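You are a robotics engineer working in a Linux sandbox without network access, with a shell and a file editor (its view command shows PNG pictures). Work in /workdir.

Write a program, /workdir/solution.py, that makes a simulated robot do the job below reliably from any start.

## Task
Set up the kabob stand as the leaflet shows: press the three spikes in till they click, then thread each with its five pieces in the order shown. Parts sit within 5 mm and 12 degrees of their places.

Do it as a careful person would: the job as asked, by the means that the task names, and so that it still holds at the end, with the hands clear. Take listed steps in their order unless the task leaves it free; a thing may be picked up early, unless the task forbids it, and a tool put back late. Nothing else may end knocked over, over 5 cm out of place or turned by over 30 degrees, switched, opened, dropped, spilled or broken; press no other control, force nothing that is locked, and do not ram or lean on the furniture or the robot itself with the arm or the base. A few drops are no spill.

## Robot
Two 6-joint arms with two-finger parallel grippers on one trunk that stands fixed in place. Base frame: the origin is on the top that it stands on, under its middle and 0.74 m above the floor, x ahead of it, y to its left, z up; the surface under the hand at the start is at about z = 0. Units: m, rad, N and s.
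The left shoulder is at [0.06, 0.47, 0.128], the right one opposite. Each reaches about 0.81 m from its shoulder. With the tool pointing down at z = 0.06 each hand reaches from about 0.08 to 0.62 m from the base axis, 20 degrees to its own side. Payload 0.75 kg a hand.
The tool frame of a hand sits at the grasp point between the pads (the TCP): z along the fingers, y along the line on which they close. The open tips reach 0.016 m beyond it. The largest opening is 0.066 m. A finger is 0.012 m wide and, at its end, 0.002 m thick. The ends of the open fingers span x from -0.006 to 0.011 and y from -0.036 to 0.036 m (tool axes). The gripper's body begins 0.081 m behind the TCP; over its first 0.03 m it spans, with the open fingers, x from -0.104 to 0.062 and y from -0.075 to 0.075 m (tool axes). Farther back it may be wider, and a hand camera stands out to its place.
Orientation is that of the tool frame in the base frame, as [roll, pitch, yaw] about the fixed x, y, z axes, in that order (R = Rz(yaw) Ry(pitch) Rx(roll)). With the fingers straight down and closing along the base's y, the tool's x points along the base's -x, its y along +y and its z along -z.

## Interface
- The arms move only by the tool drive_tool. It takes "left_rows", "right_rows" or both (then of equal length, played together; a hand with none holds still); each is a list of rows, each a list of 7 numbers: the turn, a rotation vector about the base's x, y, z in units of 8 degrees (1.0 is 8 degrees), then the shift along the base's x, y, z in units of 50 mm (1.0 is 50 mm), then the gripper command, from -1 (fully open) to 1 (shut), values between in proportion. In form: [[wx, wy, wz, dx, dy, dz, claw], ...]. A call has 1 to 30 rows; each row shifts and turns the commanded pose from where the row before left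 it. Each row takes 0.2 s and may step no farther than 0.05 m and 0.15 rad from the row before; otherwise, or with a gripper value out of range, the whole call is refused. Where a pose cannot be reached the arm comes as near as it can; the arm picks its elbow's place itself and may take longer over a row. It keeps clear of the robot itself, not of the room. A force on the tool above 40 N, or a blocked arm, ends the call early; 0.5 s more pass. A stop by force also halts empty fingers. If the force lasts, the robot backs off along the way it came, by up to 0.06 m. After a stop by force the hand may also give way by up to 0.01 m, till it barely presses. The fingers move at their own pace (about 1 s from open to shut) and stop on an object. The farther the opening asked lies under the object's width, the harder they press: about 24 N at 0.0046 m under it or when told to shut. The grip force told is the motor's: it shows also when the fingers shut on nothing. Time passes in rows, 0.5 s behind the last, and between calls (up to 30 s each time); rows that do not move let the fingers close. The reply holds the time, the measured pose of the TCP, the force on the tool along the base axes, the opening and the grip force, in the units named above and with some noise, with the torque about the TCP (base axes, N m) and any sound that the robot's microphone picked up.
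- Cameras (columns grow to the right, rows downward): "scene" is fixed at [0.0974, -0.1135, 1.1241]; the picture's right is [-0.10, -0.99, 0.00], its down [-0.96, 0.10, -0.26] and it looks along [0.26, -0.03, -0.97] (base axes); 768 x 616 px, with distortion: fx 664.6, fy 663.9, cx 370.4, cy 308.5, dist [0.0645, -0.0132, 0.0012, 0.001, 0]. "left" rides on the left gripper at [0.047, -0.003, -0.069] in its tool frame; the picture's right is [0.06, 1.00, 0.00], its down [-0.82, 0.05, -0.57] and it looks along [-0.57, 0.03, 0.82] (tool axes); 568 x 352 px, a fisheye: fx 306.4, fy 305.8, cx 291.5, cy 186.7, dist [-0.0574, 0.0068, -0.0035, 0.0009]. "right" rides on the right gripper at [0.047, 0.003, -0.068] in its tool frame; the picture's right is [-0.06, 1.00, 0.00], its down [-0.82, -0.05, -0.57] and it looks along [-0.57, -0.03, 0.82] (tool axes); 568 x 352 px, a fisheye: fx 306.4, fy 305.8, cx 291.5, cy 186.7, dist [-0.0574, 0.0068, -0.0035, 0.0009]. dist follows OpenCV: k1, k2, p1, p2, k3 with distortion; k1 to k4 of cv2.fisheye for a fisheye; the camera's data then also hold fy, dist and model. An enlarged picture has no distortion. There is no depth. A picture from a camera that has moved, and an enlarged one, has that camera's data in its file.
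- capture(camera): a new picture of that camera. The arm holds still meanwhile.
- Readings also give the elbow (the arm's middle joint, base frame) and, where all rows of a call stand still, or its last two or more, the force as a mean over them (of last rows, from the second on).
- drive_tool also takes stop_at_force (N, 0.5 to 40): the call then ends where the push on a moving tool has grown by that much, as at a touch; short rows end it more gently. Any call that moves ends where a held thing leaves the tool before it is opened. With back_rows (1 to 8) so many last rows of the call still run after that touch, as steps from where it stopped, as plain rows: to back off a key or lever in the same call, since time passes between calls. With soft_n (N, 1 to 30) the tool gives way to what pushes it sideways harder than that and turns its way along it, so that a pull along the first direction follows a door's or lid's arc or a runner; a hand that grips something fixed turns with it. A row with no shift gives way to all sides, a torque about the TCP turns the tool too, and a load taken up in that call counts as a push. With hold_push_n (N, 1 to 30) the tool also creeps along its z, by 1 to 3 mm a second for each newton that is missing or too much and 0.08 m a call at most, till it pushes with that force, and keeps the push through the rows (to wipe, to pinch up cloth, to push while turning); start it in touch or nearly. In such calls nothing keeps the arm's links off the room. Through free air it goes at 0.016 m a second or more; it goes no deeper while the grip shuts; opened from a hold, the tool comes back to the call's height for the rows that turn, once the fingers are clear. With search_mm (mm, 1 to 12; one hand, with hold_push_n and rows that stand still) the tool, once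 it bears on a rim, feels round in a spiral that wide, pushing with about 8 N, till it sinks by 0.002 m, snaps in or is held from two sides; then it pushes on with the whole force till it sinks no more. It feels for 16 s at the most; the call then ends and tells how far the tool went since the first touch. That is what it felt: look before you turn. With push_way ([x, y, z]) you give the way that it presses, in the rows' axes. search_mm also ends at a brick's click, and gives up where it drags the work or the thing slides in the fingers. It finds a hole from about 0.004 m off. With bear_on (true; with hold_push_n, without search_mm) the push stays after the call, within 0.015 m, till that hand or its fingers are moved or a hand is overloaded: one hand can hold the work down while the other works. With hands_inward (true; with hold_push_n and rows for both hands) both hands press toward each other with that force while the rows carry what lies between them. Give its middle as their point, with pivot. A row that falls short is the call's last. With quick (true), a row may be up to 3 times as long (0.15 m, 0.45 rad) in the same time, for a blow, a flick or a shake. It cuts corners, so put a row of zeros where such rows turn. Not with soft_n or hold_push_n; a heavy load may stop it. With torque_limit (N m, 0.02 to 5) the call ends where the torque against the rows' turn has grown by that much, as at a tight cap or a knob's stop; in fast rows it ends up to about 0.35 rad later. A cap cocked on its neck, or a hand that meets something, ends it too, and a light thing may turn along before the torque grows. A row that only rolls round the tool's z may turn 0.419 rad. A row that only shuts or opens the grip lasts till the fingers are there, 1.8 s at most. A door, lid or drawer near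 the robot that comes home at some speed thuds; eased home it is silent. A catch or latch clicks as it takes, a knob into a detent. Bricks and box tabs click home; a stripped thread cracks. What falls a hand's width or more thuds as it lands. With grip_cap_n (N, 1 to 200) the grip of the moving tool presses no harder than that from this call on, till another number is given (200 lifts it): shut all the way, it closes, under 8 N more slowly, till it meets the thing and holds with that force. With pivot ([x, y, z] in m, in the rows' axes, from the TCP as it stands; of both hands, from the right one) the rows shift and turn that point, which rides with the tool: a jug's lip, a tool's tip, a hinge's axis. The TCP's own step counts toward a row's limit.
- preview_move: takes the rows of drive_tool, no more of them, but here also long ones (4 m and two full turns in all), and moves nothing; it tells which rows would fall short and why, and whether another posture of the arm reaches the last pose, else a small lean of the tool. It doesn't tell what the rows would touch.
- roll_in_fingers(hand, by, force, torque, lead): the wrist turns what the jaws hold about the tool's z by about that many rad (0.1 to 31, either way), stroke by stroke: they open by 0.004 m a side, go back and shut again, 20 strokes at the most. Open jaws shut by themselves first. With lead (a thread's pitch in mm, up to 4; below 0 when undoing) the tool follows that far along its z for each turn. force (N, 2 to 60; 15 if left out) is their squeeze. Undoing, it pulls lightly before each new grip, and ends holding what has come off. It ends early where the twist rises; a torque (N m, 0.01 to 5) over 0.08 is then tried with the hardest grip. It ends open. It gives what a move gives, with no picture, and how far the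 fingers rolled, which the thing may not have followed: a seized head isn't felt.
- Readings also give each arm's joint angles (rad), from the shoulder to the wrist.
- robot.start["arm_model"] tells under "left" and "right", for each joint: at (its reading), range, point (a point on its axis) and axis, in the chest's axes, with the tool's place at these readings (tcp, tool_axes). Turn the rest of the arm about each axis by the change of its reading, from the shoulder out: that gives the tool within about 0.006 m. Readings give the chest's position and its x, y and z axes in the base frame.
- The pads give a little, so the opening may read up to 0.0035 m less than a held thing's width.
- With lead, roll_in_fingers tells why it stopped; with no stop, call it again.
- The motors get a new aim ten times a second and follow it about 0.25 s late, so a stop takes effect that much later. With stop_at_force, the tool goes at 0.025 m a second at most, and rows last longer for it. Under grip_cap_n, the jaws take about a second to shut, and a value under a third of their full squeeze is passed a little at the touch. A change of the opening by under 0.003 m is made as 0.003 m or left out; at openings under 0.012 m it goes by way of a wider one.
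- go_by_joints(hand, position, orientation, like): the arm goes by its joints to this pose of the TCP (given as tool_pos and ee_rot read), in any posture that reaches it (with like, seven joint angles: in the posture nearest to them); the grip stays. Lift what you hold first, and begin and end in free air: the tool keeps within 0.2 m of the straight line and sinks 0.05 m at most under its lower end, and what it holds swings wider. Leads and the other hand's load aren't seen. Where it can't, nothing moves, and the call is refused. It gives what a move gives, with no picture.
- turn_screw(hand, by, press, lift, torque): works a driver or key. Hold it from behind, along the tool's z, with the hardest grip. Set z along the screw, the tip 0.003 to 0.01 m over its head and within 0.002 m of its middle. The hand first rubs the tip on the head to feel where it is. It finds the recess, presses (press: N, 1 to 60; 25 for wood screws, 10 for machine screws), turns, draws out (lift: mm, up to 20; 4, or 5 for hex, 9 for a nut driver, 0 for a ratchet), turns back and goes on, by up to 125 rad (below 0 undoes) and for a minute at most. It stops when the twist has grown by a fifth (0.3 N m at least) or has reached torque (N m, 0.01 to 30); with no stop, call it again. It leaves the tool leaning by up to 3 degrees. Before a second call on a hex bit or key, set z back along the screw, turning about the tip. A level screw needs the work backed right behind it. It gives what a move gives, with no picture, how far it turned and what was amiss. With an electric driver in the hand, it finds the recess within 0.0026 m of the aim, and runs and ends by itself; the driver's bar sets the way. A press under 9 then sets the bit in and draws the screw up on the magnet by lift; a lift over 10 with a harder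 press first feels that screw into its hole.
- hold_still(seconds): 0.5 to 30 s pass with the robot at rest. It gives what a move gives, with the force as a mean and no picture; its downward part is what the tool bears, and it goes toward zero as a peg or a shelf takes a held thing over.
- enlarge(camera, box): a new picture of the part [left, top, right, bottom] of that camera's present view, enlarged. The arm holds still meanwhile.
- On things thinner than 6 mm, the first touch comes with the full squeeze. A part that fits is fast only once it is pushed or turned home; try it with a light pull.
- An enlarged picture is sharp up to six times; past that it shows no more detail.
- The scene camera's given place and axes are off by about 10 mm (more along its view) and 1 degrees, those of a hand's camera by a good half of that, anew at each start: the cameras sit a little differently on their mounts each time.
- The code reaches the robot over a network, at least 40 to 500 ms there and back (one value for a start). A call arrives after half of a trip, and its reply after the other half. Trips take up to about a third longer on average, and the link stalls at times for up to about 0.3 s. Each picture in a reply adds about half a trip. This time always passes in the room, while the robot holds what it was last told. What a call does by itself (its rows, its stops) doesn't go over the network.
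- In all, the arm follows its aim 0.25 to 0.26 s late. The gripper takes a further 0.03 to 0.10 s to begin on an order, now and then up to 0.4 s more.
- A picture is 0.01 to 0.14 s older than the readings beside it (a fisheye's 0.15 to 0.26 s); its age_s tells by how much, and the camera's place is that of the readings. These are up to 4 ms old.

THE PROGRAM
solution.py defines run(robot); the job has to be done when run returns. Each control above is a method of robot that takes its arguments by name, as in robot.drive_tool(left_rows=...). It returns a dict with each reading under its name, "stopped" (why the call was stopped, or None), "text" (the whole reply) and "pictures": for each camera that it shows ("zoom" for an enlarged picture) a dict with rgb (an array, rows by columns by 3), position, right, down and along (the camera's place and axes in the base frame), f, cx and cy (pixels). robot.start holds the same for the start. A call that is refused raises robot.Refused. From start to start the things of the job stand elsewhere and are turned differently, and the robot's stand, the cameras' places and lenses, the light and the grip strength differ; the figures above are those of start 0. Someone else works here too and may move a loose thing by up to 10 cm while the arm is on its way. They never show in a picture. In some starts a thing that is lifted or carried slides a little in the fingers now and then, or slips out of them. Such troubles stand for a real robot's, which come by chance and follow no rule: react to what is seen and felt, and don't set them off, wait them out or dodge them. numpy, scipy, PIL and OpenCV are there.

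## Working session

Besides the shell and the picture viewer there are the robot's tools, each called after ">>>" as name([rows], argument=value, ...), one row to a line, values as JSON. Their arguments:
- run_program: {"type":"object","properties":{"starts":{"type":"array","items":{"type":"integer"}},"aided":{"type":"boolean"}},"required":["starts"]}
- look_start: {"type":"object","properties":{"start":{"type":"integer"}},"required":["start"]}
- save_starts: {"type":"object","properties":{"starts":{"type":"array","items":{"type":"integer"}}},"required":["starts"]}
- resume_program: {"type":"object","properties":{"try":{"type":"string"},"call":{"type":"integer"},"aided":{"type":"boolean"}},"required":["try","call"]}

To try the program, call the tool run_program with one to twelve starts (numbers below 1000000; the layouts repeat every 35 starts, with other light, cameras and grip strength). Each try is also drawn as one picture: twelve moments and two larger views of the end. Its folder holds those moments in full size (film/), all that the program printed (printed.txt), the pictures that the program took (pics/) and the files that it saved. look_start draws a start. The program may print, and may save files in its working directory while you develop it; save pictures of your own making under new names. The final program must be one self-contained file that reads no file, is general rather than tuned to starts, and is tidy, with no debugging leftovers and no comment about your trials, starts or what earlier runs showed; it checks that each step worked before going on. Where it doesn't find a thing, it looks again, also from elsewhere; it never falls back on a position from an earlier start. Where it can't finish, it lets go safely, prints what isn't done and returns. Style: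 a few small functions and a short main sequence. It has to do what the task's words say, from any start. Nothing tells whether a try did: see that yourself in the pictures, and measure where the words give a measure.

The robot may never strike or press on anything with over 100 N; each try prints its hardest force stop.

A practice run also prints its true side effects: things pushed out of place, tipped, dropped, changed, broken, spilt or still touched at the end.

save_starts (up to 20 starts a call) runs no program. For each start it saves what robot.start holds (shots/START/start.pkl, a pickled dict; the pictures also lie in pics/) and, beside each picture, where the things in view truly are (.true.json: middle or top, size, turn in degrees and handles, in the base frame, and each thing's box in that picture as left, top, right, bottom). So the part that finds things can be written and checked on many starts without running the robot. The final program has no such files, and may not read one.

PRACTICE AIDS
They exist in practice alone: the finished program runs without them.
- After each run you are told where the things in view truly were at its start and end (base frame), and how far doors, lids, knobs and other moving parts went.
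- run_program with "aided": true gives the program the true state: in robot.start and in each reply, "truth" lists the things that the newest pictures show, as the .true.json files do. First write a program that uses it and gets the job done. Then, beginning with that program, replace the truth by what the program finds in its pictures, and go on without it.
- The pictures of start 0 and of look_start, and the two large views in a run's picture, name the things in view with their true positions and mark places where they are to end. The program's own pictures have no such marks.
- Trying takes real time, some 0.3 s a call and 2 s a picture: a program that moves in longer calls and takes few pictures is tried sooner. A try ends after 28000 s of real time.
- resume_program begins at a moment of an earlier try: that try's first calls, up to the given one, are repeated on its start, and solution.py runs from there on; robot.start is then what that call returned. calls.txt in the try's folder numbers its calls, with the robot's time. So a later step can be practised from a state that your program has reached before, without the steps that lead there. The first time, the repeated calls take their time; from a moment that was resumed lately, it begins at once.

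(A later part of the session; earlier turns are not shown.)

```bash
cd /workdir && cat src/30_arm.py src/40_calib.py
```

```text
# ---------------------------------------------------------------- the arms

FINGER = np.array([[0.007, -0.001, 0.017], [-0.007, -0.001, 0.017], [0.007, 0.003, 0.017], [-0.017, -0.001, -0.05],
                   [0.02, -0.001, -0.05], [0.02, 0.04, -0.05], [0.02, 0.06, -0.07], [-0.02, -0.001, -0.08]])


class Arm:
    """One arm, moved and read in true poses: its readings are mended by a fitted error model."""

    def __init__(self, robot, name):
        self.robot, self.name, self.opening, self.clicked = robot, name, OPEN, False
        self.model = robot.start["arm_model"][name]
        self.chest = np.array(robot.start["chest position"])
        self.shoulder = self.chest + self.model["point"][1]
        self.errors = np.zeros(12)  # six joint offsets, then the camera's shift and turn on its mount
        self.offset = np.zeros(3)  # makes both arms agree on where the pan is
        self.failed = []  # tool poses at which a step went wrong
        self.held = None  # the pose, in the tool's axes, of what was gripped last
        self.take(robot.start)
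        self.lens = robot.start["pictures"][name]
        self.mount = inv(self.told) @ camera_pose(self.lens)
        self.woods = [wood_colour(self.lens["rgb"])]

    def take(self, reply):
        self.reply = reply
        self.clicked |= any(sound in reply["text"].partition("heard")[2] for sound in ("snap", "click"))
        self.width, self.force = reply[self.name + "_width"], np.array(reply[self.name + "_wrist_force"])
        self.force = np.array(reply.get(self.name + "_mean force", self.force))
        self.told = pose(reply[self.name + "_tool_pos"],
                         Rotation.from_euler("xyz", reply[self.name + "_ee_rot"]).as_matrix())
        self.joints, T = [], np.eye(4)
        for j in (0, 1, 3, 4, 5, 6):
            point, axis = self.chest + self.model["point"][j], np.array(self.model["axis"][j])
            self.joints.append((at(T, point), T[:3, :3] @ axis))
            T = T @ hinge(point, axis * (reply[self.name + "_joint angles"][j] - self.model["at"][j]))

    def bend(self, joints):
        T = pose(self.offset)
        for (point, axis), error in zip(joints, self.errors):
            T = T @ hinge(point, axis * error)
        return T

    def true_camera(self, joints, told):
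        return self.bend(joints) @ told @ pose(self.errors[6:9], turn(self.errors[9:]))

    @property
    def tool(self):
        return self.bend(self.joints) @ self.told

    def enlarge(self, box):
        self.take(self.robot.hold_still(seconds=0.5))  # a picture is older than the readings beside it
        picture = self.robot.enlarge(camera=self.name, box=[float(b) for b in box])["pictures"]["zoom"]
        if box[2] - box[0] > 200 and self.told[2, 3] > 0.22 and self.width > 0.05:
            self.woods.append(wood_colour(picture["rgb"]))
        view = View(picture, np.median(self.woods[-5:], 0))
        view.joints = self.joints
        view.T = self.true_camera(self.joints, view.told)
        for side in (1, -1):
            view.hide(at(self.tool, (FINGER + [0, self.width / 2, 0]) * [1, side, 1]))
        return view

    def look(self, points, margin):
        """An enlarged picture of these points and a margin (m) round them."""
        X = at(inv(self.true_camera(self.joints, self.told @ self.mount)), np.reshape(points, (-1, 3)))
        off_axis = np.arctan2(norm(X[:, :2], axis=1), X[:, 2])[:, None]
        q = unit(X[:, :2]) * off_axis * self.lens["f"] + [self.lens["cx"], self.lens["cy"]]
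        size, pad = np.array(self.lens["rgb"].shape[1::-1]), margin / norm(X, axis=1)[:, None] * self.lens["f"]
        return self.enlarge(np.r_[np.clip((q - pad).min(0), 0, size - 40), np.clip((q + pad).max(0), 40, size)])

    def drive(self, path, pace=0.04, rest=0, **options):
        """Step through these poses, at most `pace` a row. Gives the reason if the robot stopped early."""
        bend, claw = self.bend(self.joints)[:3, :3], float(np.clip(1 - 2 * self.opening / OPEN, -1, 1))
        rows, last = [], self.tool
        for T in path:
            shift, spin, last = T[:3, 3] - last[:3, 3], turn_between(last, T) @ bend, T
            n = int(max(norm(shift) / pace, norm(spin) / min(0.14, 5 * pace))) + 1
            rows += [[*map(float, np.r_[spin / np.radians(8), shift / 0.05] / n), claw]] * n
        rows += [[0.0] * 6 + [claw]] * rest
        for k in range(0, len(rows), 30):
            self.take(self.robot.drive_tool(**{self.name + "_rows": rows[k:k + 30]}, **options))
            if self.reply["stopped"]:
                return self.reply["stopped"]
        return None

    def unload(self):
        """Give way until the tool presses no harder than the joints' friction tells."""
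        for _ in range(4):
            if self.force[2] > 4 or norm(self.force) > 9:
                self.drive([moved(self.tool, self.force * [0.0004, 0.0004, 0.0008])], 0.015, rest=2)

    def settle(self, T, within=0.001, tries=6):
        """Close in on a pose, sideways above all; friction holds the arm back, so it takes some goes."""
        for _ in range(tries):
            miss = norm((T - self.tool)[:3, 3] * [1, 1, min(0.15 + 100 * within, 1)])
            if miss < within and norm(turn_between(self.tool, T)) < 0.012 + 3 * within or self.drive([T], 0.02):
                return

    def lower(self, T, step):
        """Come straight down to a pose in corrected steps. False where something holds the hand up."""
        lost = 0.0
        while lost < 0.06:
            height = self.tool[2, 3]
            left = height - T[2, 3]
            if left < 0.001 + 0.06 * min(step, 0.025):
                return True
            down = min(step, left, max(0.7 * left, 0.4 * step))
            stopped = self.drive([moved(T, UP * (left - down))], 0.015)
            short = down - (height - self.tool[2, 3])
            lost += short
            if stopped or self.force[2] > (6 if short > 0.5 * down else 10):
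                break
        self.unload()
        return False

    def grip(self, opening, cap=None):
        self.opening = opening
        self.drive([], rest=3 if cap else 1, **({"grip_cap_n": cap} if cap else {}))

    def forearm(self, T):
        """Where elbow and wrist are with the tool at a pose."""
        wrist = at(T, [0, 0, -HAND_LENGTH]) - self.shoulder
        rise = np.arctan2(wrist[2], norm(wrist[:2])) + np.arccos(min(norm(wrist) / (2 * LINK), 1))
        return self.shoulder + [LINK * (level(bearing(wrist)) * np.cos(rise) + UP * np.sin(rise)), wrist]

    def leeway(self, T):
        """How far (m, roughly) a pose lies within what reach, wrist joints and the room behind the elbow allow."""
        elbow, wrist = self.forearm(T) - self.shoulder
        way, along = level(bearing(wrist)), unit(wrist - elbow)
        sticks_out = (0.98 * elbow @ way - 0.2 * elbow[2]) * way[1] * np.sign(self.shoulder[1])
        x, y, z = along @ T[:3, :3]
        bend, roll = np.arccos(np.clip(z, -1, 1)), abs(np.arctan2(y, -x))
        return min(REACH - norm(wrist), 0.1 - sticks_out, 0.2 * (2.1 - bend), 0.1 * bend ** 2,
                   0.2 * max(2.7 - roll, 0.3 - bend), wrist @ level(bearing(T[:3, 3] - self.shoulder)) - 0.1)

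    def polar(self, T):
        d = T[:3, 3] - self.shoulder
        heading, tilt, roll = angles_of(T)
        return np.array([bearing(d), norm(d[:2]), T[2, 3], wrap(heading - bearing(d)), tilt, roll])

    def from_polar(self, x):
        """The pose for polar values, shifted radially and if need be leant until the arm can take it."""
        for ease in np.arange(0, 1.1, 0.1):
            R = attitude(x[0] + x[3] * (1 - ease), x[4] + (0.4 - x[4]) * ease, x[5] * (1 - ease))
            for k in range(60 + int(200 * ease)):
                T = pose(self.shoulder * [1, 1, 0] + (x[1] + 0.002 * k * (-1) ** k) * level(x[0]) + x[2] * UP, R)
                if self.leeway(T) > 0:
                    return T
        raise Trouble(f"the {self.name} arm cannot take a pose")

    @property
    def safe_z(self):
        return TRAVEL_Z + 0.025 * (self.opening == 0)

    def above(self, T):
        """The pose over T from which the hand may swing anywhere."""
        x = self.polar(T)
        x[1:3] = min(x[1], (TRAVEL_X - self.shoulder[0]) / max(np.cos(x[0]), 0.1)), max(x[2], self.safe_z)
        return self.from_polar(x)

    def swing(self, A, B):
        """Poses on an arc round the shoulder, from A to B."""
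        a, b = self.polar(A), self.polar(B)
        n = int(np.max(abs(b - a) / [0.06, 0.035, 0.035, 0.07, 0.1, 0.1])) + 1
        return [self.from_polar(a + (b - a) * k / n) for k in range(1, n + 1)]

    def go(self, T, within=0.02):
        path = self.swing(self.tool, T)
        if self.drive(path, rest=1):
            raise Trouble(f"the {self.name} arm was stopped on its way: {self.reply['stopped']}")
        self.settle(path[-1], within, tries=4)
        if norm((path[-1] - self.tool)[:3, 3]) > 0.05 or norm(turn_between(self.tool, path[-1])) > 0.2:
            raise Trouble(f"the {self.name} arm does not get where it is sent")

    def rise(self):
        if self.tool[2, 3] < self.safe_z - 0.015:
            self.go(self.above(self.tool), 0.012)

    def travel(self, T, within=0.02):
        self.rise()
        if T[2, 3] < self.safe_z - 0.015:
            self.go(self.above(T), 0.008)
        self.go(T, within)

    def park(self):
        rest = pose([0.25, 0.95 * self.shoulder[1], 0.28], attitude(0, 0))
        if norm((self.tool - rest)[:3, 3]) > 0.025:
            self.travel(rest)

    def face(self, target, swing=0.0, back=0.11, z=TRAVEL_Z, spin=0.0):
        """Go to a place from which the target lies in the free part of the camera's picture."""
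        d = target - self.shoulder
        wish = np.array([min(norm(d[:2]), 0.62) - back, 0.5 * swing])
        places = product(np.arange(0.15, 0.53, 0.01), np.arange(-0.4, 0.41, 0.05))
        for radius, aside in sorted(places, key=lambda p: norm([p[0], 0.5 * p[1]] - wish)):
            place = self.shoulder * [1, 1, 0] + radius * level(bearing(d) + aside) + z * UP
            ahead = unit(target - place)
            side = unit(np.cross(level(bearing(d)), ahead))
            T = pose(place, np.c_[np.cross(side, ahead), side, ahead] @ turn(spin * UP) @ turn([0, 0.2, 0]))
            if self.leeway(T) > 0 and place[0] < TRAVEL_X and norm(place[:2]) > 0.17:
                return self.travel(T)
        raise Trouble(f"the {self.name} arm found no place to look from")


def turn_to(arms, arm):
    """Clear the way for one arm."""
    for other in arms:
        if other is not arm:
            other.park()
    return arm


# ---------------------------------------------------------------- calibration

# per view: swing round the shoulder, distance drawn back, height, turn about the line of sight
CALIBRATION_VIEWS = [(0, 0.14, 0.27, 0), (0.25, 0.1, 0.24, 0.8), (0.3, 0.22, 0.3, -0.5), (0, 0.24, 0.24, 0.6),
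                     (-0.25, 0.22, 0.3, 0.6), (-0.22, 0.1, 0.24, -0.8), (0, 0.0, 0.29, -0.6), (0, 0.0, 0.235, 0.7)]
FINGER_CORNERS = np.array([[0.006, -0.0335, FINGER_END], [0.006, 0.0335, FINGER_END]])


def socket_row(pan):
    """The three sockets, right to left, of a pan at (x, y, direction of its long side)."""
    return np.r_[pan[:2], SOCKET_Z] + np.outer([-1, 0, 1], level(pan[2])) * SOCKET_GAP


def row_pose(row):
    return np.r_[row.mean(0)[:2], bearing(row[2] - row[0])]


def finger_corners(arm, views):
    """Pixels of the two finger ends: they stay dark while the background changes."""
    light = cv2.GaussianBlur(np.sort([v.rgb.max(2) for v in views], 0)[-2], (0, 0), 1)
    views[0].T = arm.mount @ pose(arm.errors[6:9], turn(arm.errors[9:]))
    corners, (y, x) = [], np.indices(light.shape)
    for (u, v), inward in zip(views[0].pixels(FINGER_CORNERS), (1, -1)):
        near = np.hypot(x - u, y - v) < 0.016 * views[0].scale(FINGER_CORNERS[0])
        dark = near & (light < np.percentile(light[near], [5, 60]).mean())
        labels = cv2.connectedComponents(cv2.morphologyEx(np.uint8(dark), cv2.MORPH_OPEN, np.ones((3, 3))))[1]
        finger = labels == np.bincount(labels[(labels > 0) & (y > v) & (inward * (x - u) < 0)], minlength=1).argmax()
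        ahead = np.where(finger, 0.7 * inward * x - y, -np.inf)
        best = ahead > ahead.max() - 1.5
        corners.append([x[best].mean(), y[best].mean()])
    return np.array(corners)


def solve_errors(arm, sights, fingers, pan, pan_spread):
    """Fit the arm's error model and the pan's place to the sockets and finger ends that were seen."""
    spread = np.r_[[0.015] * 3, [0.04] * 3, [0.006] * 3, [0.008] * 3, pan_spread]

    def misses(x):
        arm.errors, out = x[:12], [x / spread * 0.4]
        for view, index, q in sights:
            view.T, socket = arm.true_camera(view.joints, view.told), socket_row(pan + x[12:])[index]
            out.append((view.pixels(socket) - q) / view.scale(socket) * 1000)
        for view, q in fingers:
            view.T = arm.mount @ pose(x[6:9], turn(x[9:12]))
            out.append((view.pixels(FINGER_CORNERS) - q).ravel() / view.scale(FINGER_CORNERS[0]) * 2000)
        return np.concatenate(out)

    best = least_squares(misses, np.r_[arm.errors, 0, 0, 0], loss="soft_l1", f_scale=0.5, x_scale=spread)
    if abs(best.x / spread)[:12].max() > 6:
        raise Trouble(f"what the {arm.name} hand sees does not fit the pan's sockets")
    return pan + best.x[12:], abs(misses(best.x)[15:])


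def calibrate(arm, pan, pan_spread):
    """Look at the sockets from several sides to learn the arm's errors; gives the pan's mended place."""
    sights, backgrounds, middle = [], [], socket_row(pan)[1]
    for where in CALIBRATION_VIEWS:
        arm.face(middle, *where)
        backgrounds.append(arm.enlarge([110, 90, 470, 250]))
        view = arm.look(socket_row(pan), 0.04 if sights else 0.09)
        row, score = find_row([view], middle, 0.2, socket_score, SOCKET_GAP, 0.006)
        for index, near in enumerate(row if score > 0.1 else []):
            socket, agreement = fit_socket(view, [near], view.not_blue)
            if agreement > 0.7:
                sights.append((view, index, view.pixels(socket)))
        solve_errors(arm, sights, [], pan, pan_spread)
    pan, miss = solve_errors(arm, sights, [(backgrounds[0], finger_corners(arm, backgrounds))], pan, pan_spread)
    dbg(arm.name, len(sights), np.degrees(arm.errors[:6]).round(1), (arm.errors[6:9] * 1000).round(1), np.degrees(arm.errors[9:]).round(1), 'miss', np.percentile(miss[:-4], [50, 80, 100]).round(2), miss[-4:].round(2), pan.round(4))
    if len(sights) < 10 or np.median(miss) > 1:
        raise Trouble(f"the {arm.name} arm could not be calibrated on the pan's sockets")
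    return pan
```

```bash
cd /workdir && cat src/55_plan.py src/25_spike.py
```

```text
# ---------------------------------------------------------------- choosing poses that touch nothing

# one half of the hand as boxes in tool axes (x, y, z from; x, y, z to); a finger's y counts from its pad
FINGER_BOXES = np.array([[-0.007, 0, 0, 0.007, 0.008, 0.016], [-0.011, 0, -0.02, 0.011, 0.017, 0],
                         [-0.018, 0, -0.05, 0.018, 0.032, -0.02], [-0.022, 0, -0.081, 0.022, 0.045, -0.05]])
BODY_BOXES = np.array([[-0.04, 0, -0.16, 0.022, 0.075, -0.081], [-0.104, 0, -0.16, -0.02, 0.022, -0.104],
                       [0.02, 0, -0.11, 0.062, 0.015, -0.062], [-0.035, 0, -0.24, 0.035, 0.04, -0.16]])
BODY_CORNERS = np.array([corner for box in BODY_BOXES for corner in product(box[::3], (-box[4], box[4]), box[2::3])])
FINGER_TIP = np.array([0.006, 0, FINGER_END])
Plan = namedtuple("Plan", "cost arm tool frame direct")
MARGIN, LOW_CLUTTER, SIDE_WALL, LAST_RESORT = 0.003, 0.022, 0.615, 8


def opening_for(kind):
    return 0.024 if kind == "spike" else 2 * BODY[kind][:, 0].max() + 0.013


def hold_of(kind, lean, height=0.006):
    """The tool's pose in the frame of a thing that it holds; the finger tips stay above a piece's underside."""
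    R = attitude(0, lean)
    if kind == "spike":
        return pose([0.003, 0, height] - R @ FINGER_TIP, R)
    T = pose(R @ [0, 0, -0.006], R)
    return moved(T, UP * max(0.003 - half_height(kind) - at(T, FINGER_TIP * [np.sign(lean), 1, 1])[2], 0))


def room(arm, T, opening, points):
    """The least gap, up to 15 mm, between the hand and forearm at a pose and anything else."""
    boxes = np.r_[FINGER_BOXES + np.tile([0, opening / 2, 0], 2), BODY_BOXES]
    X = at(inv(T), points)
    X[:, 1] = abs(X[:, 1])
    X = X[(X[:, 1] < 0.095) & (abs(X[:, 0] + 0.02) < 0.1) & (X[:, 2] < 0.035)][:, None]
    hand = norm(np.maximum(np.maximum(boxes[:, :3] - X, X - boxes[:, 3:]), 0), axis=2).min(initial=0.015)
    elbow, wrist = arm.forearm(T)
    tall = points[points[:, 2] > 0.1] - wrist
    along = np.clip(tall @ (elbow - wrist) / LINK ** 2, 0, 0.7)
    forearm = norm(tall - np.outer(along, elbow - wrist), axis=1).min(initial=1) - 0.04
    corners = at(T, BODY_CORNERS)
    wall = max(SIDE_WALL, abs(T[1, 3]) + 0.12) - abs(corners[:, 1]).max()
    return min(hand, forearm, wall, corners[:, 2].min() - 0.004)


def ranked(arm, options, opening, points, top):
    """Of (cost, pose, ...) options, the best first, those to which the hand can come straight down from a height."""
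    rated = []
    for cost, T, *rest in options:
        summit = moved(T, UP * max(top - T[2, 3], 0.06))
        leeway = min(arm.leeway(T), arm.leeway(summit)) + (0.006 if arm.opening == 0 else 0)
        gap = room(arm, T, opening, points) if leeway > 0 else 0
        if gap > MARGIN:
            cost += 0.004 / gap + 0.004 / (leeway + 0.004) + 0.2 * arm.polar(T)[3] ** 2
            cost += 0.004 / max(at(T, BODY_CORNERS)[:, 2].min() - LOW_CLUTTER, 0.004 / LAST_RESORT)
            cost += 2 * sum(norm((T - F)[:3, 3]) < 0.02 and norm(turn_between(T, F)) < 0.3 for F in arm.failed)
            rated.append((cost, T, summit, *rest))
    for cost, T, summit, *rest in sorted(rated, key=lambda r: r[0]):
        way = [moved(T, UP * z) for z in np.arange(0.015, summit[2, 3] - T[2, 3], 0.02)]
        if all(room(arm, P, opening, points) > MARGIN for P in way + arm.swing(summit, arm.above(summit))):
            yield cost, T, *rest


def best(arm, options, opening, points, top=0.0):
    return next(ranked(arm, options, opening, points, top), None)


def headings(kind, frame):
    """A thing's frame turned about its axis in all ways that look the same."""
    count = 4 if kind == "paneer" else 36
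    return [frame @ pose(R=turn(UP * 2 * np.pi * k / count)) for k in range(count)]


def unevenness(view, G, opening, z):
    """How much the colour varies where the fingers come down: a rim or an edge may be there."""
    patch = lattice((0.024, 0.024, 0), 0.004) + [0, opening / 2 + 0.008, 0.008]
    spots = np.array([at(G, patch * [1, side, 1]) * [1, 1, 0] + z * UP for side in (1, -1)])
    seen = view.shows(spots)
    return sum(norm(hue[ok][:, :2].std(0)) if ok.sum() > 9 else 0.1 for hue, ok in zip(sample(view.hue, view.pixels(spots)), seen))


def grasps(thing, frame, hold):
    """Options (cost, tool pose, the frame turned to suit) for taking a thing from above."""
    opening, floor = opening_for(thing.kind), thing.cloud[:, 2].min()
    tips = lattice((0.012, opening + 0.004, 0), 1) + FINGER_END * UP
    for way in (frame, frame @ pose(R=turn([np.pi, 0, 0])))[:1 if thing.kind == "spike" else 2]:
        for P in headings(thing.kind, way):
            G = P @ hold
            if G[2, 2] < -0.5 and abs(G[2, 1]) < 0.35:
                cost = 3 * abs(G[2, 1]) + (8 * unevenness(thing.view, G, opening, floor + 0.004) if thing.view else 0)
                yield cost, moved(G, UP * max(floor + 0.003 - at(G, tips)[:, 2].min(), 0)), P


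def plan_take(table, arm, thing, frame, hold):
    top = thing.place[2] + SPIKE_LENGTH + 0.03 if thing.kind == "spike" else 0
    return best(arm, grasps(thing, frame, hold), opening_for(thing.kind), table.obstacles(thing), top)


def plan_put(table, arm, thing, seats, hold):
    """The best (cost, tool pose, seat) at which to let a thing go; a piece may slide the last bit."""
    drops = (0,) if thing.kind == "spike" else (0.002, 0.01, 0.018, 0.028, 0.04)
    options = [(40 * drop, moved(P @ hold, drop * UP), P) for P in seats for drop in drops]
    return best(arm, options, opening_for(thing.kind), table.obstacles(thing), SEATED_Z + SPIKE_LENGTH + (0.03 if thing.kind == "spike" else 0.055))


def plan_puts(table, thing, seat):
    """All (cost, arm, hold) with which a thing could be brought home to its seat."""
    spike, found = thing.kind == "spike", []
    for arm, lean in product(table.arms, (0.72, 0.8, 0.9, 1.0) if spike else (0.35, 0.44, 0.52, 0.6, 0.7, 0.82, 0.96)):
        put = plan_put(table, arm, thing, headings(thing.kind, seat), hold_of(thing.kind, lean, 0.002))
        for height in ((0.007, 0.02) if spike else (0,)) if put else ():
            found.append((put[0] + 20 * height + abs(lean - (0.8 if spike else 0.48)), arm, hold_of(thing.kind, lean, height)))
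    return sorted(found, key=lambda f: f[0])


def plan_direct(table, thing, puts):
    """The best plan for taking a thing so that it can go straight to its seat."""
    plans = []
    for cost, arm, hold in puts:
        take = plan_take(table, arm, thing, thing.T, hold) if all(cost + 0.5 < plan.cost for plan in plans) else None
        if take:
            plans.append(Plan(cost + take[0], arm, *take[1:], True))
    return min(plans, key=lambda plan: plan.cost, default=None)


def resting_frame(piece):
    """The frame whose z stays up when a piece is set down elsewhere."""
    if piece.T[2, 2] < 0.7 and piece.kind in BALLS:
        return pose(piece.place)
    ways = [piece.T @ pose(R=turn(level(a * np.pi / 2) * np.pi / 2)) for a in range(4 * (piece.kind == "paneer"))]
    return max(ways + [piece.T], key=lambda T: T[2, 2])


def plan_set_down(table, piece, plan, puts):
    """A tool pose that sets a piece, taken by this plan, on the worktop such that one of the puts can follow."""
    arm, points, options, H = plan.arm, table.obstacles(piece), [], inv(plan.tool) @ piece.T
    for spot in table.spots:
        gap = norm((points - spot)[:, :2], axis=1).min()
        for angle in np.arange(-1.2, 1.3, 0.4) + bearing(spot - arm.shoulder) if gap > 0.04 else ():
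            T = pose(spot, turn(angle * UP)) @ inv(plan.frame) @ plan.tool
            options.append((0.05 / gap + 3 * abs(spot[1] - table.pan[1]), moved(T, -UP * at(T @ H, CLOUD[piece.kind])[:, 2].min())))
    for _, T in islice(ranked(arm, options, opening_for(piece.kind), points, 0), 40):
        onward = piece.axis_known and plan_direct(table, Thing(piece.kind, T @ H), puts)
        if not piece.axis_known or onward and onward.cost < LAST_RESORT:
            return T
    return None


def plan_relay(table, piece, puts):
    """The best plan for taking a piece to a better place on the worktop."""
    takes = [(arm, lean, plan_take(table, arm, piece, resting_frame(piece), hold_of(piece.kind, lean)))
             for arm in table.arms for lean in (0.2, 0.35, 0.52, 0.7, 0.8, 0.9, 0.0, -0.25, -0.5)]
    plans = sorted([Plan(take[0] + 0.5 * abs(lean - 0.25), arm, *take[1:], False) for arm, lean, take in takes if take],
                   key=lambda plan: plan.cost)
    return next((plan for plan in plans if plan_set_down(table, piece, plan, puts) is not None), None)


def plan_piece(table, piece, puts):
    direct = plan_direct(table, piece, puts) if piece.axis_known else None
    if direct and direct.cost < LAST_RESORT:
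        return direct
    relay = plan_relay(table, piece, puts)
    return relay if relay and (not direct or relay.cost + 3 < direct.cost) else direct


def plan_spike(table, index):
    """(plan, spike, socket): straight to the socket if an arm reaches both, else to a free one on the way."""
    sockets = socket_row(table.pan)
    standing = [[spike for spike in table.spikes if norm((spike.place - socket)[:2]) < 0.02] for socket in sockets]
    for goal in sorted(range(3), key=lambda k: abs(k - index)):
        if goal == index or not table.stacks[goal] and not standing[goal]:
            puts = plan_puts(table, table.spikes[0], table.seat(goal, -1))
            plans = [(plan_direct(table, spike, puts), spike, goal) for spike in standing[goal] or table.spikes]
            if any(plan for plan, _, _ in plans):
                return min((p for p in plans if p[0]), key=lambda p: p[0].cost - 5 * (p[1] in sum(standing, [])))
    raise Trouble("no arm can bring a spike to the pan")


def round_edges(view, T, profile, count):
    """Points on the two flanks of a turned part with this (z, radius) profile, and their normals."""
    side = unit(np.cross(UP, at(inv(T), view.T[:3, 3])))
    z = np.linspace(profile[0][0], profile[-1][0], count)
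    radius = np.interp(z, *np.transpose(profile))
    points, normals = [], []
    for way in (side, -side):
        flank = np.outer(z, UP) + np.outer(radius, way)
        q = view.pixels(at(T, flank))
        normal = unit(np.gradient(q, axis=0)) @ [[0, -1], [1, 0]]
        points.append(flank)
        normals.append(normal * np.sign((normal * (view.pixels(at(T, flank + 0.001 * way)) - q)).sum()))
    return np.concatenate(points), np.concatenate(normals)


def tip_edges(view, T, start=SPIKE_LENGTH - 0.045):
    """A spike's frame lies on top of its collar."""
    shaft = [(start, SHAFT_R), (SPIKE_LENGTH - 0.012, SHAFT_R)]
    point = [(SPIKE_LENGTH - 0.009, 0.75 * SHAFT_R), (SPIKE_LENGTH - 0.002, 0.2 * SHAFT_R)]
    return [(view, view.hue, 0.12, *round_edges(view, T, *part)) for part in ((shaft, 30), (point, 6))]


def spike_edges(view, T):
    collars = circle(COLLAR_R), np.r_[circle(COLLAR_R), circle(COLLAR_R, -0.003)]
    return [(view, view.hue, 0.12, *outline(view, T, collar, 40)) for collar in collars] + tip_edges(view, T, 0.008)


def fit_spike(views, starts, spread=(0.005, 0.04)):
    """The best pose of a spike from these starts, and its agreement with the pictures."""
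    return max((fit(lambda T: sum((spike_edges(view, T) for view in views), []), start, np.repeat(spread, 3),
                    (0.7 * spread[0], 0.002, 0.001)) for start in starts), key=agreement_of)


def find_spike(view, T, search):
    """The pose of a spike that lies within some distance of T, and the agreement."""
    return fit_spike([view], [moved(T, view.T[:3, :3] @ shift) for shift in lattice((2 * search, 2 * search, 0), 0.005)])


def bars(view):
    """The middle and direction of the clearest long, narrow things that lie on the table."""
    found = []
    for angle in np.arange(0, np.pi, 0.04):
        points = view.target + at(pose(0.015 * UP, turn(angle * UP)), grid(np.zeros(3), 0.24, 0.0015))
        image = cv2.blur(sample(view.hue, view.pixels(points)), (1, 7))
        edge = np.minimum(norm(np.roll(image, 1, 1) - np.roll(image, -1, 1), axis=2), 0.3) * view.shows(points)
        flanks = [np.roll(edge, k, 1) for k in (-2, 2, -6, 6)]
        score = cv2.blur(np.minimum(*flanks[:2]) - np.maximum(*flanks[2:]), (1, 85))
        found.append((score.max(), points.reshape(-1, 3)[score.argmax()], angle))
    peaks = [bar for k, bar in enumerate(found) if bar[0] >= max(found[k - 1][0], found[(k + 1) % len(found)][0])]
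    return [bar[1:] for bar in sorted(peaks, key=lambda bar: -bar[0])[:5]]


def lying_spikes(view):
    """Poses in which a spike may lie in a picture, at several depths."""
    for middle, angle in bars(view):
        ways = [pose(middle, turn(level(angle + np.pi / 2) * way * np.pi / 2)) for way in (1, -1)]
        T, _ = fit_spike([view], [way @ pose(-along * UP) for way in ways for along in np.arange(0.04, 0.12, 0.005)])
        yield from (moved(T, depth * unit(T[:3, 3] - view.T[:3, 3])) for depth in np.arange(-0.021, 0.015, 0.007))


def fit_tip(views, T):
    """How far a standing spike's tip lies from where it was expected, and the agreement."""
    found, agreement = max((fit(lambda T: sum((tip_edges(view, T) for view in views), []), moved(T, shift),
                                [0.005, 0.005, 0.003] + [0.002] * 3, (0.003, 0.002, 0.001))
                            for shift in lattice((0.02, 0.02, 0), 0.004)), key=agreement_of)
    return at(found, SPIKE_LENGTH * UP) - at(T, SPIKE_LENGTH * UP), agreement
```

```bash
cd /workdir && cat src/26_pieces.py src/27_leaflet.py src/05_dbg.py mk.sh build.sh; ls dev; cat dev/far1.py dev/brief.py dev/show.py dev/ls.py dev/d.py
```

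```text
def wheel(radius, height):
    return np.r_[circle(radius, height / 2), circle(radius, -height / 2)]


def ball(radius, height):
    return np.concatenate([circle(np.sqrt(radius ** 2 - z ** 2), z, 32) for z in np.linspace(-0.5, 0.5, 11) * height])


BODY = {"zucchini": wheel(0.021, 0.02), "onion": wheel(0.02, 0.017), "meatball": ball(0.019, 0.032),
        "tomato": ball(0.0175, 0.029), "paneer": lattice((0.029, 0.029, 0.025), 1)}
BALLS = ("meatball", "tomato")
SQUASH = 0.87  # share of its width that a meatball keeps in the grip
# per kind: typical colours (see colours()) relative to the worktop, each with its spread; pale ones bleach in bright light
TINTS = {"zucchini": [(-0.24, -0.2, 0.3, 0.09, 0.17, 0.55), (-0.45, -0.35, -0.8, 0.12, 0.2, 0.6),
                      (-0.32, 0.1, 0.72, 0.05, 0.15, 0.3)],
         "onion": [(-0.1, 0.43, 0.3, 0.09, 0.08, 0.5), (0.4, 0.6, -0.8, 0.25, 0.15, 0.6),
                   (-0.22, 0.5, 0.72, 0.08, 0.07, 0.3)],
         "meatball": [(0.28, 0.19, -0.25, 0.13, 0.11, 0.5)],
         "tomato": [(0.05, -0.9, -0.2, 0.13, 0.35, 0.7), (-0.2, -0.35, 0.45, 0.09, 0.2, 0.3)],
         "paneer": [(-0.22, 0.23, 0.5, 0.06, 0.08, 0.4), (-0.14, 0.12, 0.25, 0.045, 0.05, 0.3),
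                    (-0.29, 0.37, 0.7, 0.05, 0.06, 0.3)],
         "paper": [(-0.22, 0.25, 0.3, 0.08, 0.1, 0.5), (-0.29, 0.37, 0.7, 0.05, 0.06, 0.3)]}


def half_height(kind):
    return BODY[kind][:, 2].max()


def likeness(hue, kind):
    hue = np.maximum(hue, np.float32([-9, -0.9, -9]))
    return np.max([np.exp(-0.35 * (((hue - t[:3]) / t[3:]) ** 2).sum(-1)) for t in np.float32(TINTS[kind])], 0)


def blobs(view, kind, middle, half):
    """Places on the table where a patch of a piece's size has its colour."""
    cell = 0.0025
    points = grid(np.r_[middle[:2], half_height(kind) + 0.007], half, cell)
    seen = np.float32(view.shows(points) & (unit(view.T[:3, 3] - points)[..., 2] > 0.55))
    like = likeness(sample(view.hue, view.pixels(points)), kind) * seen
    inner, outer = (ring_mean(like, *ring, cell) / np.maximum(ring_mean(seen, *ring, cell), 0.7)
                    for ring in ((0, 0.016), (0.028, 0.036)))
    score = inner - outer
    peaks = (score == cv2.dilate(score, np.ones((15, 15)))) & (score > 0.15) & (ring_mean(seen, 0, 0.022, cell) > 0.7)
    return points[peaks][np.argsort(-score[peaks])[:6]]


def piece_edges(view, kind, T, squash=np.eye(3)):
    """A piece's outline and the outlines of its flat faces that the camera sees."""
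    body, eye = BODY[kind] @ T[:3, :3].T @ squash @ T[:3, :3], at(inv(T), view.T[:3, 3])
    if kind == "meatball" and squash[1, 1] == 1:
        return [(view, view.hue[..., 0] + view.hue[..., 1], 0.12, *outline(view, T, body, 60))]
    parts = [(body, 60)]
    for axis in {"paneer": (0, 1, 2), "zucchini": (2,), "onion": (2,)}.get(kind, ()):
        end = body[:, axis].max() * np.sign(eye[axis])
        if abs(unit(eye - np.eye(3)[axis] * end)[axis]) > 0.2 and abs(eye[axis]) > abs(end):
            parts.append((body[abs(body[:, axis] - end) < 0.001], 24))
    return [(view, view.edgy, 0.1, *outline(view, T, *part)) for part in parts]


def hole_darkness(view, kind, place, attitudes, squash=np.eye(3)):
    """For each attitude, how much darker than its rim the near end of the hole shows in green light."""
    facing = attitudes[:, :, 2] @ unit(view.T[:3, 3] - place)
    rings = np.r_[circle(0.001, 0, 8), circle(0.0025, 0, 16), circle(0.0075, 0, 24)] + half_height(kind) * UP
    rings = rings - np.outer(facing ** 2, np.arange(48) < 24)[..., None] * 0.003 * (kind in BALLS) * UP
    points = place + rings @ attitudes.transpose(0, 2, 1) @ squash * np.sign(facing)[:, None, None]
    light = sample(view.hue, view.pixels(points)) @ [-1 / 3, -1 / 3, 1]
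    darkness = np.percentile(light[:, 24:], 25, axis=1) - np.sort(light[:, :24])[:, 6:].mean(1)
    return darkness * (abs(facing) > 0.35) * (view.shows(points).mean(1) > 0.7)


def spread_axes(count):
    """Attitudes whose z axes are spread evenly over the upper half of a sphere."""
    return np.array([turn(level(2.4 * i) * np.arccos(1 - i / count)) for i in range(count)])


def fit_piece(views, kind, start, spread):
    """A piece's pose near a first guess, and how well that agrees with the pictures (0 to 1)."""
    T, share = fit(lambda T: sum((piece_edges(view, kind, T) for view in views), []), start, np.repeat(spread, 3),
                   (0.006, 0.004, 0.002, 0.001))
    inside = at(T, np.multiply.outer((0.4, 0.6, 0.8), BODY[kind][::len(BODY[kind]) // 8 + 1]))
    return T, share * min(np.mean([likeness(sample(view.hue, view.pixels(inside)), kind) for view in views]) / 0.25, 1)


def best_fit(views, kind, starts, spread=(0.015, 0.3)):
    """Of several fits the likeliest: with a dark hole, upright rather than not, and not sunk into the table."""
    def merit(found):
        T, agreement = found
        darkness = max(hole_darkness(view, kind, T[:3, 3], T[None, :3, :3])[0] for view in views)
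        sunk = max(-0.004 - at(T, BODY[kind])[:, 2].min(), 0)
        return agreement + 0.3 * np.clip(darkness, 0, 0.4) + 0.04 * (abs(T[2, 2]) > 0.99) - 15 * sunk

    return max((fit_piece(views, kind, start, spread) for start in starts), key=merit)


def upright_guesses(view, kind, place):
    yaws = (0, 0.5, 1) if kind == "paneer" else (0,)
    ray = view.pixels(place)
    return [pose(view.on_level(ray, half_height(kind) + z), turn(UP * a)) for a in yaws for z in (0, 0.012)]


def turn_to_hole(view, kind, T):
    """A ball's pose with its axis through the darkest spot, and how dark that is."""
    attitudes = spread_axes(1500)
    darkness = hole_darkness(view, kind, T[:3, 3], attitudes)
    return pose(T[:3, 3], attitudes[darkness.argmax()]), darkness.max()


def pose_of_piece(views, kind, place):
    """Search for the way a piece lies; gives its pose and its agreement with the pictures."""
    T, agreement = best_fit(views, kind, upright_guesses(views[-1], kind, place))
    if agreement < 0.9:
        turned = [pose(T[:3, 3], R @ turn(UP * a)) for R in spread_axes(16) for a in (0, 0.8)[:1 + (kind == "paneer")]]
        T, agreement = best_fit(views, kind, [T] + turned + upright_guesses(views[-1], kind, T[:3, 3]))
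    if kind == "paneer":
        return best_fit(views, kind, [pose(T[:3, 3], np.roll(T[:3, :3], k, 1)) for k in range(3)])
    return T, agreement


def leaflet_points(place, across, up):
    """Points of the leaflet that stands at (x, y, turn), given along its foot and up its slope."""
    slope = level(place[2]) * np.sin(LEAFLET_LEAN) + UP * np.cos(LEAFLET_LEAN)
    return np.r_[place[:2], 0] + np.outer(across, level(place[2] + np.pi / 2)) + np.outer(up, slope)


def find_leaflet(views, pan):
    """The place at which the leaflet's outline has paper inside it and none outside."""
    s, half = np.linspace(-1, 1, 9), LEAFLET_SIZE[0] / 2
    up = (s + 1.1) * 0.35 * LEAFLET_SIZE[1]
    borders = [(np.r_[s * (half - 0.02), [half + d] * 9, [-half - d] * 9], np.r_[[-d] * 9, up, up]) for d in (-0.006, 0.008)]
    paper = [likeness(view.hue, "paper") for view in views]
    places = grid(np.r_[pan[0] + 0.2, pan[1], 0], 0.25, 0.005)[20:80].reshape(-1, 1, 3)
    best = (-1, None)
    for angle in np.radians(np.arange(-15, 16, 3)):
        inner, outer = (places + leaflet_points([0, 0, angle], *border) for border in borders)
        score = sum(((sample(image, view.pixels(inner)) - sample(image, view.pixels(outer)))
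                     * view.shows(inner) * view.shows(outer)).mean(1) for view, image in zip(views, paper))
        best = max(best, (score.max(), np.r_[places[score.argmax(), 0, :2], angle]), key=lambda b: b[0])
    return best[1]

import pickle
def dbg(*a): print(*a, flush=True)
#!/bin/bash
# full program with logging
cd /workdir; python3 - <<'P'
s=open('dev/restore.py').read()
a=s.index('def run(robot):');b=s.index('_take=Arm.take')
open('/tmp/dev_all.py','w').write(s[:a]+s[b:]+open('dev/full.py').read()+s[a:b])
P
./build.sh src/90_main.py /tmp/dev_all.py "$@"
#!/bin/bash
# build.sh [extra files]: concatenates src/NN_*.py and extras into solution.py
cd /workdir; cat src/[0-8][0-9]_*.py "$@" > solution.py; python3 -m py_compile solution.py
a.png
b.png
ball1.py
ball2.py
base.py
brief.py
bright.py
camfit.py
camfit2.py
cat.py
col2.py
colors.py
creep.py
crops.py
d.py
dr.py
ed.py
eval1.py
eval2.py
eval3.py
eval4.py
eval5.py
eval6.py
eval7.py
exp1.py
exp10.py
exp2.py
exp3.py
exp4.py
exp5.py
exp6.py
exp7.py
exp8.py
exp9.py
ext.py
far1.py
far2.py
full.py
grain1.py
grain2.py
held1.py
held2.py
held3.py
held4.py
held5.py
holds.py
ident.py
ident2.py
inpan.py
insp1.py
last.py
leaf.py
lie1.py
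lie2.py
lie3.py
liftdrift.py
load.py
ls.py
m0.png
m1.png
m2.png
mont.py
ortho.py
plan1.py
rack2.py
restore.py
seat1.py
seat2.py
show.py
sock1.py
sock2.py
sock3.py
sp1.py
sp2.py
sweep.py
t.py
t2.py
tilted.py
tips.py
truths.py
undef.py
v1.py
import sys;sys.path.insert(0,'dev')
from load import *
from solution import *
import types,time
np.set_printoptions(suppress=True,precision=3,linewidth=200)
def table_of(r):
    log=pickle.load(open(f'runs/{r}/log.pkl','rb'));robot=types.SimpleNamespace(start=log['start'])
    arms=Arm(robot,'left'),Arm(robot,'right');table=Table(arms,log['pan'])
    table.stacks,table.spots,table.fixtures=log['stacks'],log['spots'],log['fixtures']
    table.pieces=[Thing(*p) for p in log['pieces']];table.spikes=[Thing('spike',T) for T in log['spikes']]
    return table
if __name__=='__main__':
    t=table_of('027_start21');print(t.pan,t.stacks,[(p.kind,p.place) for p in t.pieces],len(t.spots))
    t.pieces=[];t.stacks=[['spike','zucchini','meatball'],['spike','onion','paneer'],['spike','zucchini','meatball']]
    puts=plan_puts(t,Thing('onion',pose()),t.seat(0,2));print([(p[1].name,round(p[0],1)) for p in puts])
    for x in (.6,.64,.68,.71,.74):
        s=''
        for y in (-.45,-.35,-.25,-.2,-.13,-.05):
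            p=Thing('onion',pose([x,y,.0085]));t.pieces=[p];pl=plan_piece(t,p,puts)
            s+=f' {"-" if not pl else pl.arm.name[0]+"DR"[not pl.direct]+str(int(np.degrees(angles_of(pl.tool)[1])))}({norm(p.place[:2]-[.06,-.47]):.2f})'
        print(x,s)
import sys,re
# compact log: lines round events only
for run in sys.argv[1:]:
    L=open(f'/workdir/runs/{run}/log.txt').read().split('\n');keep=set()
    for i,l in enumerate(L):
        if l.startswith('>>'):
            j=i
            while j>0 and not L[j].startswith(('PIECE','SPIKE')) and not (j<i and L[j].startswith('>>')): j-=1
            keep|=set(range(j,i+1))
    print('=====',run)
    for i in sorted(keep): print(i,re.sub(r' +',' ',L[i].replace('[ ','[').replace(' ]',']')))
import sys;sys.path.insert(0,'dev')
from load import *
ims=[];n=int(sys.argv[1]);sc=float(sys.argv[2])
for a in sys.argv[3:]:
    if '_' in a: V=views(a);continue
    d=V.D[int(a)];ims.append(cv2.imdecode(d['png'],1)[...,::-1].copy());cv2.putText(ims[-1],a,(5,40),0,1.3,(0,255,255),3)
mont(ims,n,sc)
import sys,pickle
V=pickle.load(open(f'runs/{sys.argv[1]}/views.pkl','rb'))
for i,v in enumerate(V):
    if float(sys.argv[2])<v['t']<float(sys.argv[3]) and not 0.27<v['tool'][2,3]: print(i,v['arm'][0],round(v['t']),round(v['width']*1000),(v['tool'][:3,3]*1000).astype(int),end=' | ')
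import sys,re
a,b=float(sys.argv[2]),float(sys.argv[3])
for l in open(f'/workdir/runs/{sys.argv[1]}/drives.txt'):
    if a<=float(l.split()[0])<=b:
        g=re.findall(r'\[([^\]]*)\]',l);f=lambda s:' '.join(str(round(float(x))) for x in s.replace(',',' ').split())
        rest=re.sub(r'\[[^\]]*\]','|',l).split('|')
        print(*l.split()[:2],f(g[0]),'L',f(g[1]),'F',f(g[3]),rest[4].strip(),g[4] if len(sys.argv)>4 else '',rest[5].strip())
```

```bash
cd /workdir && ls runs | tail -12; python3 dev/brief.py 040_start1229 | cut -c1-150 | head -70; cat dev/load.py dev/restore.py dev/full.py
```

```text
039_start1186
039_start1194
040_start1226
040_start1227
040_start1228
040_start1229
040_start1231
040_start1232
040_start1234
040_start1235
040_start1236
040_start1237
===== 040_start1229
28 PIECE 0 0 zucchini right [-49. 34. -0.] direct 672.7
29  pregrasp [-0.4 0.7 -1.8] 0.16
30 >> the zucchini has moved
89 PIECE 1 2 meatball right [90. 34. -0.] direct 1132.8
90  pregrasp [0.8 3.5 -0.3] 0.86
91 >> the fingers met something beside the meatball
104 PIECE 2 0 onion right [-27. -14. 0.] relay 1253.8
105  pregrasp [1.4 -1.5 -5.4] 1.0
106 >> the fingers met something beside the onion
108 PIECE 2 0 onion right [-87. -0. 0.] relay 1289.2
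109  pregrasp [-2.4 -0.6 -1.1] 0.93
110 >> the fingers met something beside the onion
112 PIECE 2 0 onion right [-29. -14. 0.] relay 1325.4
113  pregrasp [1.1 -1.2 -5.] 1.0
114 >> the fingers met something beside the onion
116 PIECE 2 0 onion right [-27. -14. 0.] relay 1359.3
117  pregrasp [1. -1.2 -4.8] 1.0
118 >> the fingers met something beside the onion
120 PIECE 2 0 onion right [-27. -14. 0.] relay 1393.5
121  pregrasp [1.3 -1.2 -5.7] 1.0
122 >> the fingers met something beside the onion
123 >> the onion is not on its spike; looking again
125 PIECE 2 0 onion right [-27. -14. 0.] relay 1515.9
126  pregrasp [1.2 -1. -5.] 0.95
127 >> the fingers met something beside the onion
129 PIECE 2 0 onion right [-28. -0. 0.] relay 1547.8
130  pregrasp [1.1 -0.9 -2.3] 0.99
131 >> the fingers met something beside the onion
145 PIECE 2 1 tomato right [-100. 20. 0.] direct 1662.2
146  pregrasp [-3.3 -2.3 4.5] 1.0
147 >> the fingers met something beside the tomato
149 PIECE 2 1 tomato right [120. 20. 0.] direct 1699.9
150  pregrasp [-2.2 1.6 6.4] 1.0
151  grip [-2.1 0.3 -1.7] 0.0221 6.0
152  in hand [6.3 2. 5.] [-2.1 -13.8 0.8] 0.5 0.0219
153  in hand [10.3 -1.6 -11.6] [0. 0. 0.] 0.85 0.0219
154  in hand [0.5 -0.4 -0.8] [0. -0. -0.] 0.92 0.0219
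155  tip [0. 1.1 2.] 0.97
156  thread right [52. 7. -2.] drop 0.01
157  in hand [0.2 0. 2.3] [4.6 -6.9 -0.5] 0.97 0.0214
158  seated [0.4 0.9 -0.] [0.1 -0.2 0.1] 0.93
159  inspect right onion 1 [0.143 -0.589 -0.002] [-0.02 0.05 1. ] 1.0 1
160 >> no onion is seen that can be taken; looking again
161  inspect right onion 1 [0.143 -0.589 -0.002] [-0.02 0.03 1. ] 1.0 1
162 >> no onion is seen that can be taken; looking again
163  inspect right onion 1 [0.143 -0.589 -0.002] [-0.02 0.03 1. ] 1.0 1
164 >> no onion is seen that can be taken; looking again
165  inspect right onion 1 [0.143 -0.589 -0.001] [-0.02 0.03 1. ] 1.0 1
166 >> no onion is seen that can be taken; looking again
167  inspect right onion 1 [0.143 -0.589 -0.002] [-0.02 0.04 1. ] 1.0 1
168 >> no onion is seen that can be taken; looking again
169  inspect right onion 1 [0.143 -0.589 -0.002] [-0.02 0.03 1. ] 1.0 1
170 >> stopped: no onion is seen that can be taken
171 >> not done at the right socket: paneer, tomato
172 >> not done at the middle socket: zucchini, meatball
173 >> not done at the left socket: onion, paneer, tomato
import json,glob,cv2,numpy as np,sys
sys.path.insert(0,'/workdir')
def pic(f):
    j=json.load(open(f[:-4]+'.json')); 
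    j['rgb']=cv2.imread(f)[...,::-1].copy()
    return j
import pickle
class views:
    def __init__(self,run): self.D=pickle.load(open(f'/workdir/runs/{run}/views.pkl','rb'))
    def __len__(self): return len(self.D)
    def __getitem__(self,i):
        import solution as S
        d=self.D[i];T=d['T'];rgb=cv2.imdecode(d['png'],1);wood=d.get('wood',S.USUAL_WOOD)
        v=S.View(dict(rgb=rgb,f=d['f'],cx=d['cx'],cy=d['cy'],position=T[:3,3],right=T[:3,0],down=T[:3,1],along=T[:3,2]),wood)
        for side in (1,-1): v.hide(S.at(d['tool'],(S.FINGER+[0,d['width']/2,0])*[1,side,1]))
        v.tool,v.width,v.arm,v.t=d['tool'],d['width'],d['arm'],d['t'];v.extra=d
        return v
def draw(v,pts=(),name='/tmp/a.png',col=(0,255,0),im=None):
    if im is None: im=np.uint8(v.rgb)[...,::-1].copy()
    for p in v.pixels(np.reshape(pts,(-1,3))):
        if abs(p).max()<3000: cv2.circle(im,tuple(np.int32(np.round(p*8))),9,col,-1,cv2.LINE_AA,3)
    if name: cv2.imwrite(name,im)
    return im
def mont(ims,n=3,sc=.7,name='/tmp/m.png'):
    ims=[cv2.resize(i,None,fx=sc,fy=sc,interpolation=cv2.INTER_AREA if sc<1 else cv2.INTER_CUBIC) for i in ims]
    H=max(i.shape[0] for i in ims);W=max(i.shape[1] for i in ims);R=(len(ims)+n-1)//n
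    M=np.zeros((R*H,n*W,3),np.uint8)
    for k,i in enumerate(ims): M[k//n*H:k//n*H+i.shape[0],k%n*W:k%n*W+i.shape[1]]=i
    cv2.imwrite(name,M)
import re

VIEWS=[];TRUTH=[None];TAG=[""]
_enl=Arm.enlarge
def _enlarge(self,box):
    v=_enl(self,box)
    VIEWS.append(dict(arm=self.name,T=v.T,tool=self.tool,width=self.width,f=v.f,cx=v.middle[0],cy=v.middle[1],png=cv2.imencode('.png',np.uint8(v.rgb))[1],t=self.reply['t'],wood=np.median(self.woods[-5:],0),truth=TRUTH[0],tag=TAG[0]))
    v.index=len(VIEWS)-1
    return v
Arm.enlarge=_enlarge
_sih=see_in_hand
def see_in_hand(arm,kind,*a,**k):
    TAG[0]=(kind,arm.held)
    try: return _sih(arm,kind,*a,**k)
    finally: TAG[0]=''
def dump(): pickle.dump(VIEWS,open('views.pkl','wb'))
def restore(robot, folder):
    np.set_printoptions(suppress=True,linewidth=200,precision=4)
    log=pickle.load(open(f'/workdir/runs/{folder}/log.pkl','rb'))
    robot.start=log['start']
    arms=Arm(robot,'left'),Arm(robot,'right')
    r=robot.hold_still(seconds=.5)
    for a in arms:
        a.errors=log.get(a.name,a.errors);a.woods=log.get('woods',{}).get(a.name,a.woods);a.offset=log.get('offsets',{}).get(a.name,a.offset);a.take(r)
    return arms,log
def st(a,tag=''):
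    r=a.reply
    dbg(tag,a.tool[:3,3].round(4),np.degrees(angles_of(a.tool)).round(1),'F',r[a.name+'_wrist_force'],'w',a.width,r[a.name+'_grip_force'],r['stopped'] or '',*[l for l in r['text'].split('\n') if not l.startswith(('left_','right_','t:','chest','left joints','right joints'))])
def run(robot):
    try: main(robot)
    finally: dump()
_take=Arm.take
LOG=open('drives.txt','w')
def _take2(self,reply):
    _take(self,reply)
    if hasattr(self,'mount'):
        print(round(reply['t'],1),self.name[0],(self.told[:3,3]*1000).round(1),'lead','[0] [0]',self.force,self.width,reply[self.name+'_grip_force'],reply[self.name+'_joint angles'],reply['stopped'] or '',*[l for l in reply['text'].split('\n') if not re.match('left_|right_|t:|chest|left joints|right joints|stopped',l)],file=LOG,flush=True)
Arm.take=_take2
def save(table,name='table.pkl'):
    for t in table.pieces+table.spikes: t.view=None
    pickle.dump(dict(start=table.arms[0].robot.start,left=table.arms[0].errors,right=table.arms[1].errors,pan=table.pan,stacks=table.stacks,pieces=[(p.kind,p.T) for p in table.pieces],spikes=[p.T for p in table.spikes],spots=table.spots,woods={a.name:a.woods for a in table.arms},fixtures=table.fixtures,leaflet=table.leaflet,offsets={a.name:a.offset for a in table.arms}),open('log.pkl','wb'))
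def restore_table(robot,folder):
    arms,log=restore(robot,folder);table=Table(arms,log['pan'])
    table.stacks,table.spots,table.fixtures=log['stacks'],log['spots'],log['fixtures']
    table.leaflet=log.get('leaflet',np.array([[2.,0,0],[2,.1,0],[2,0,.1]]))
    table.pieces=[Thing(*p) for p in log['pieces']];table.spikes=[Thing('spike',T) for T in log['spikes']]
    return table
_run=run
import traceback,sys,time
_explore=explore
TABLE=[None]
def explore(arms):
    TABLE[0]=_explore(arms);return TABLE[0]
OUT=open('log.txt','w')
def dbg(*a): print(*a,file=OUT,flush=True)
_print=print
def print(*a,**k):
    _print(*a,**k)
    if 'file' not in k: _print('>>',*a,file=OUT,flush=True)
def main(robot):
    np.set_printoptions(suppress=True,linewidth=200,precision=4)
    try: _run(robot)
    finally:
        if TABLE[0]: save(TABLE[0])
```

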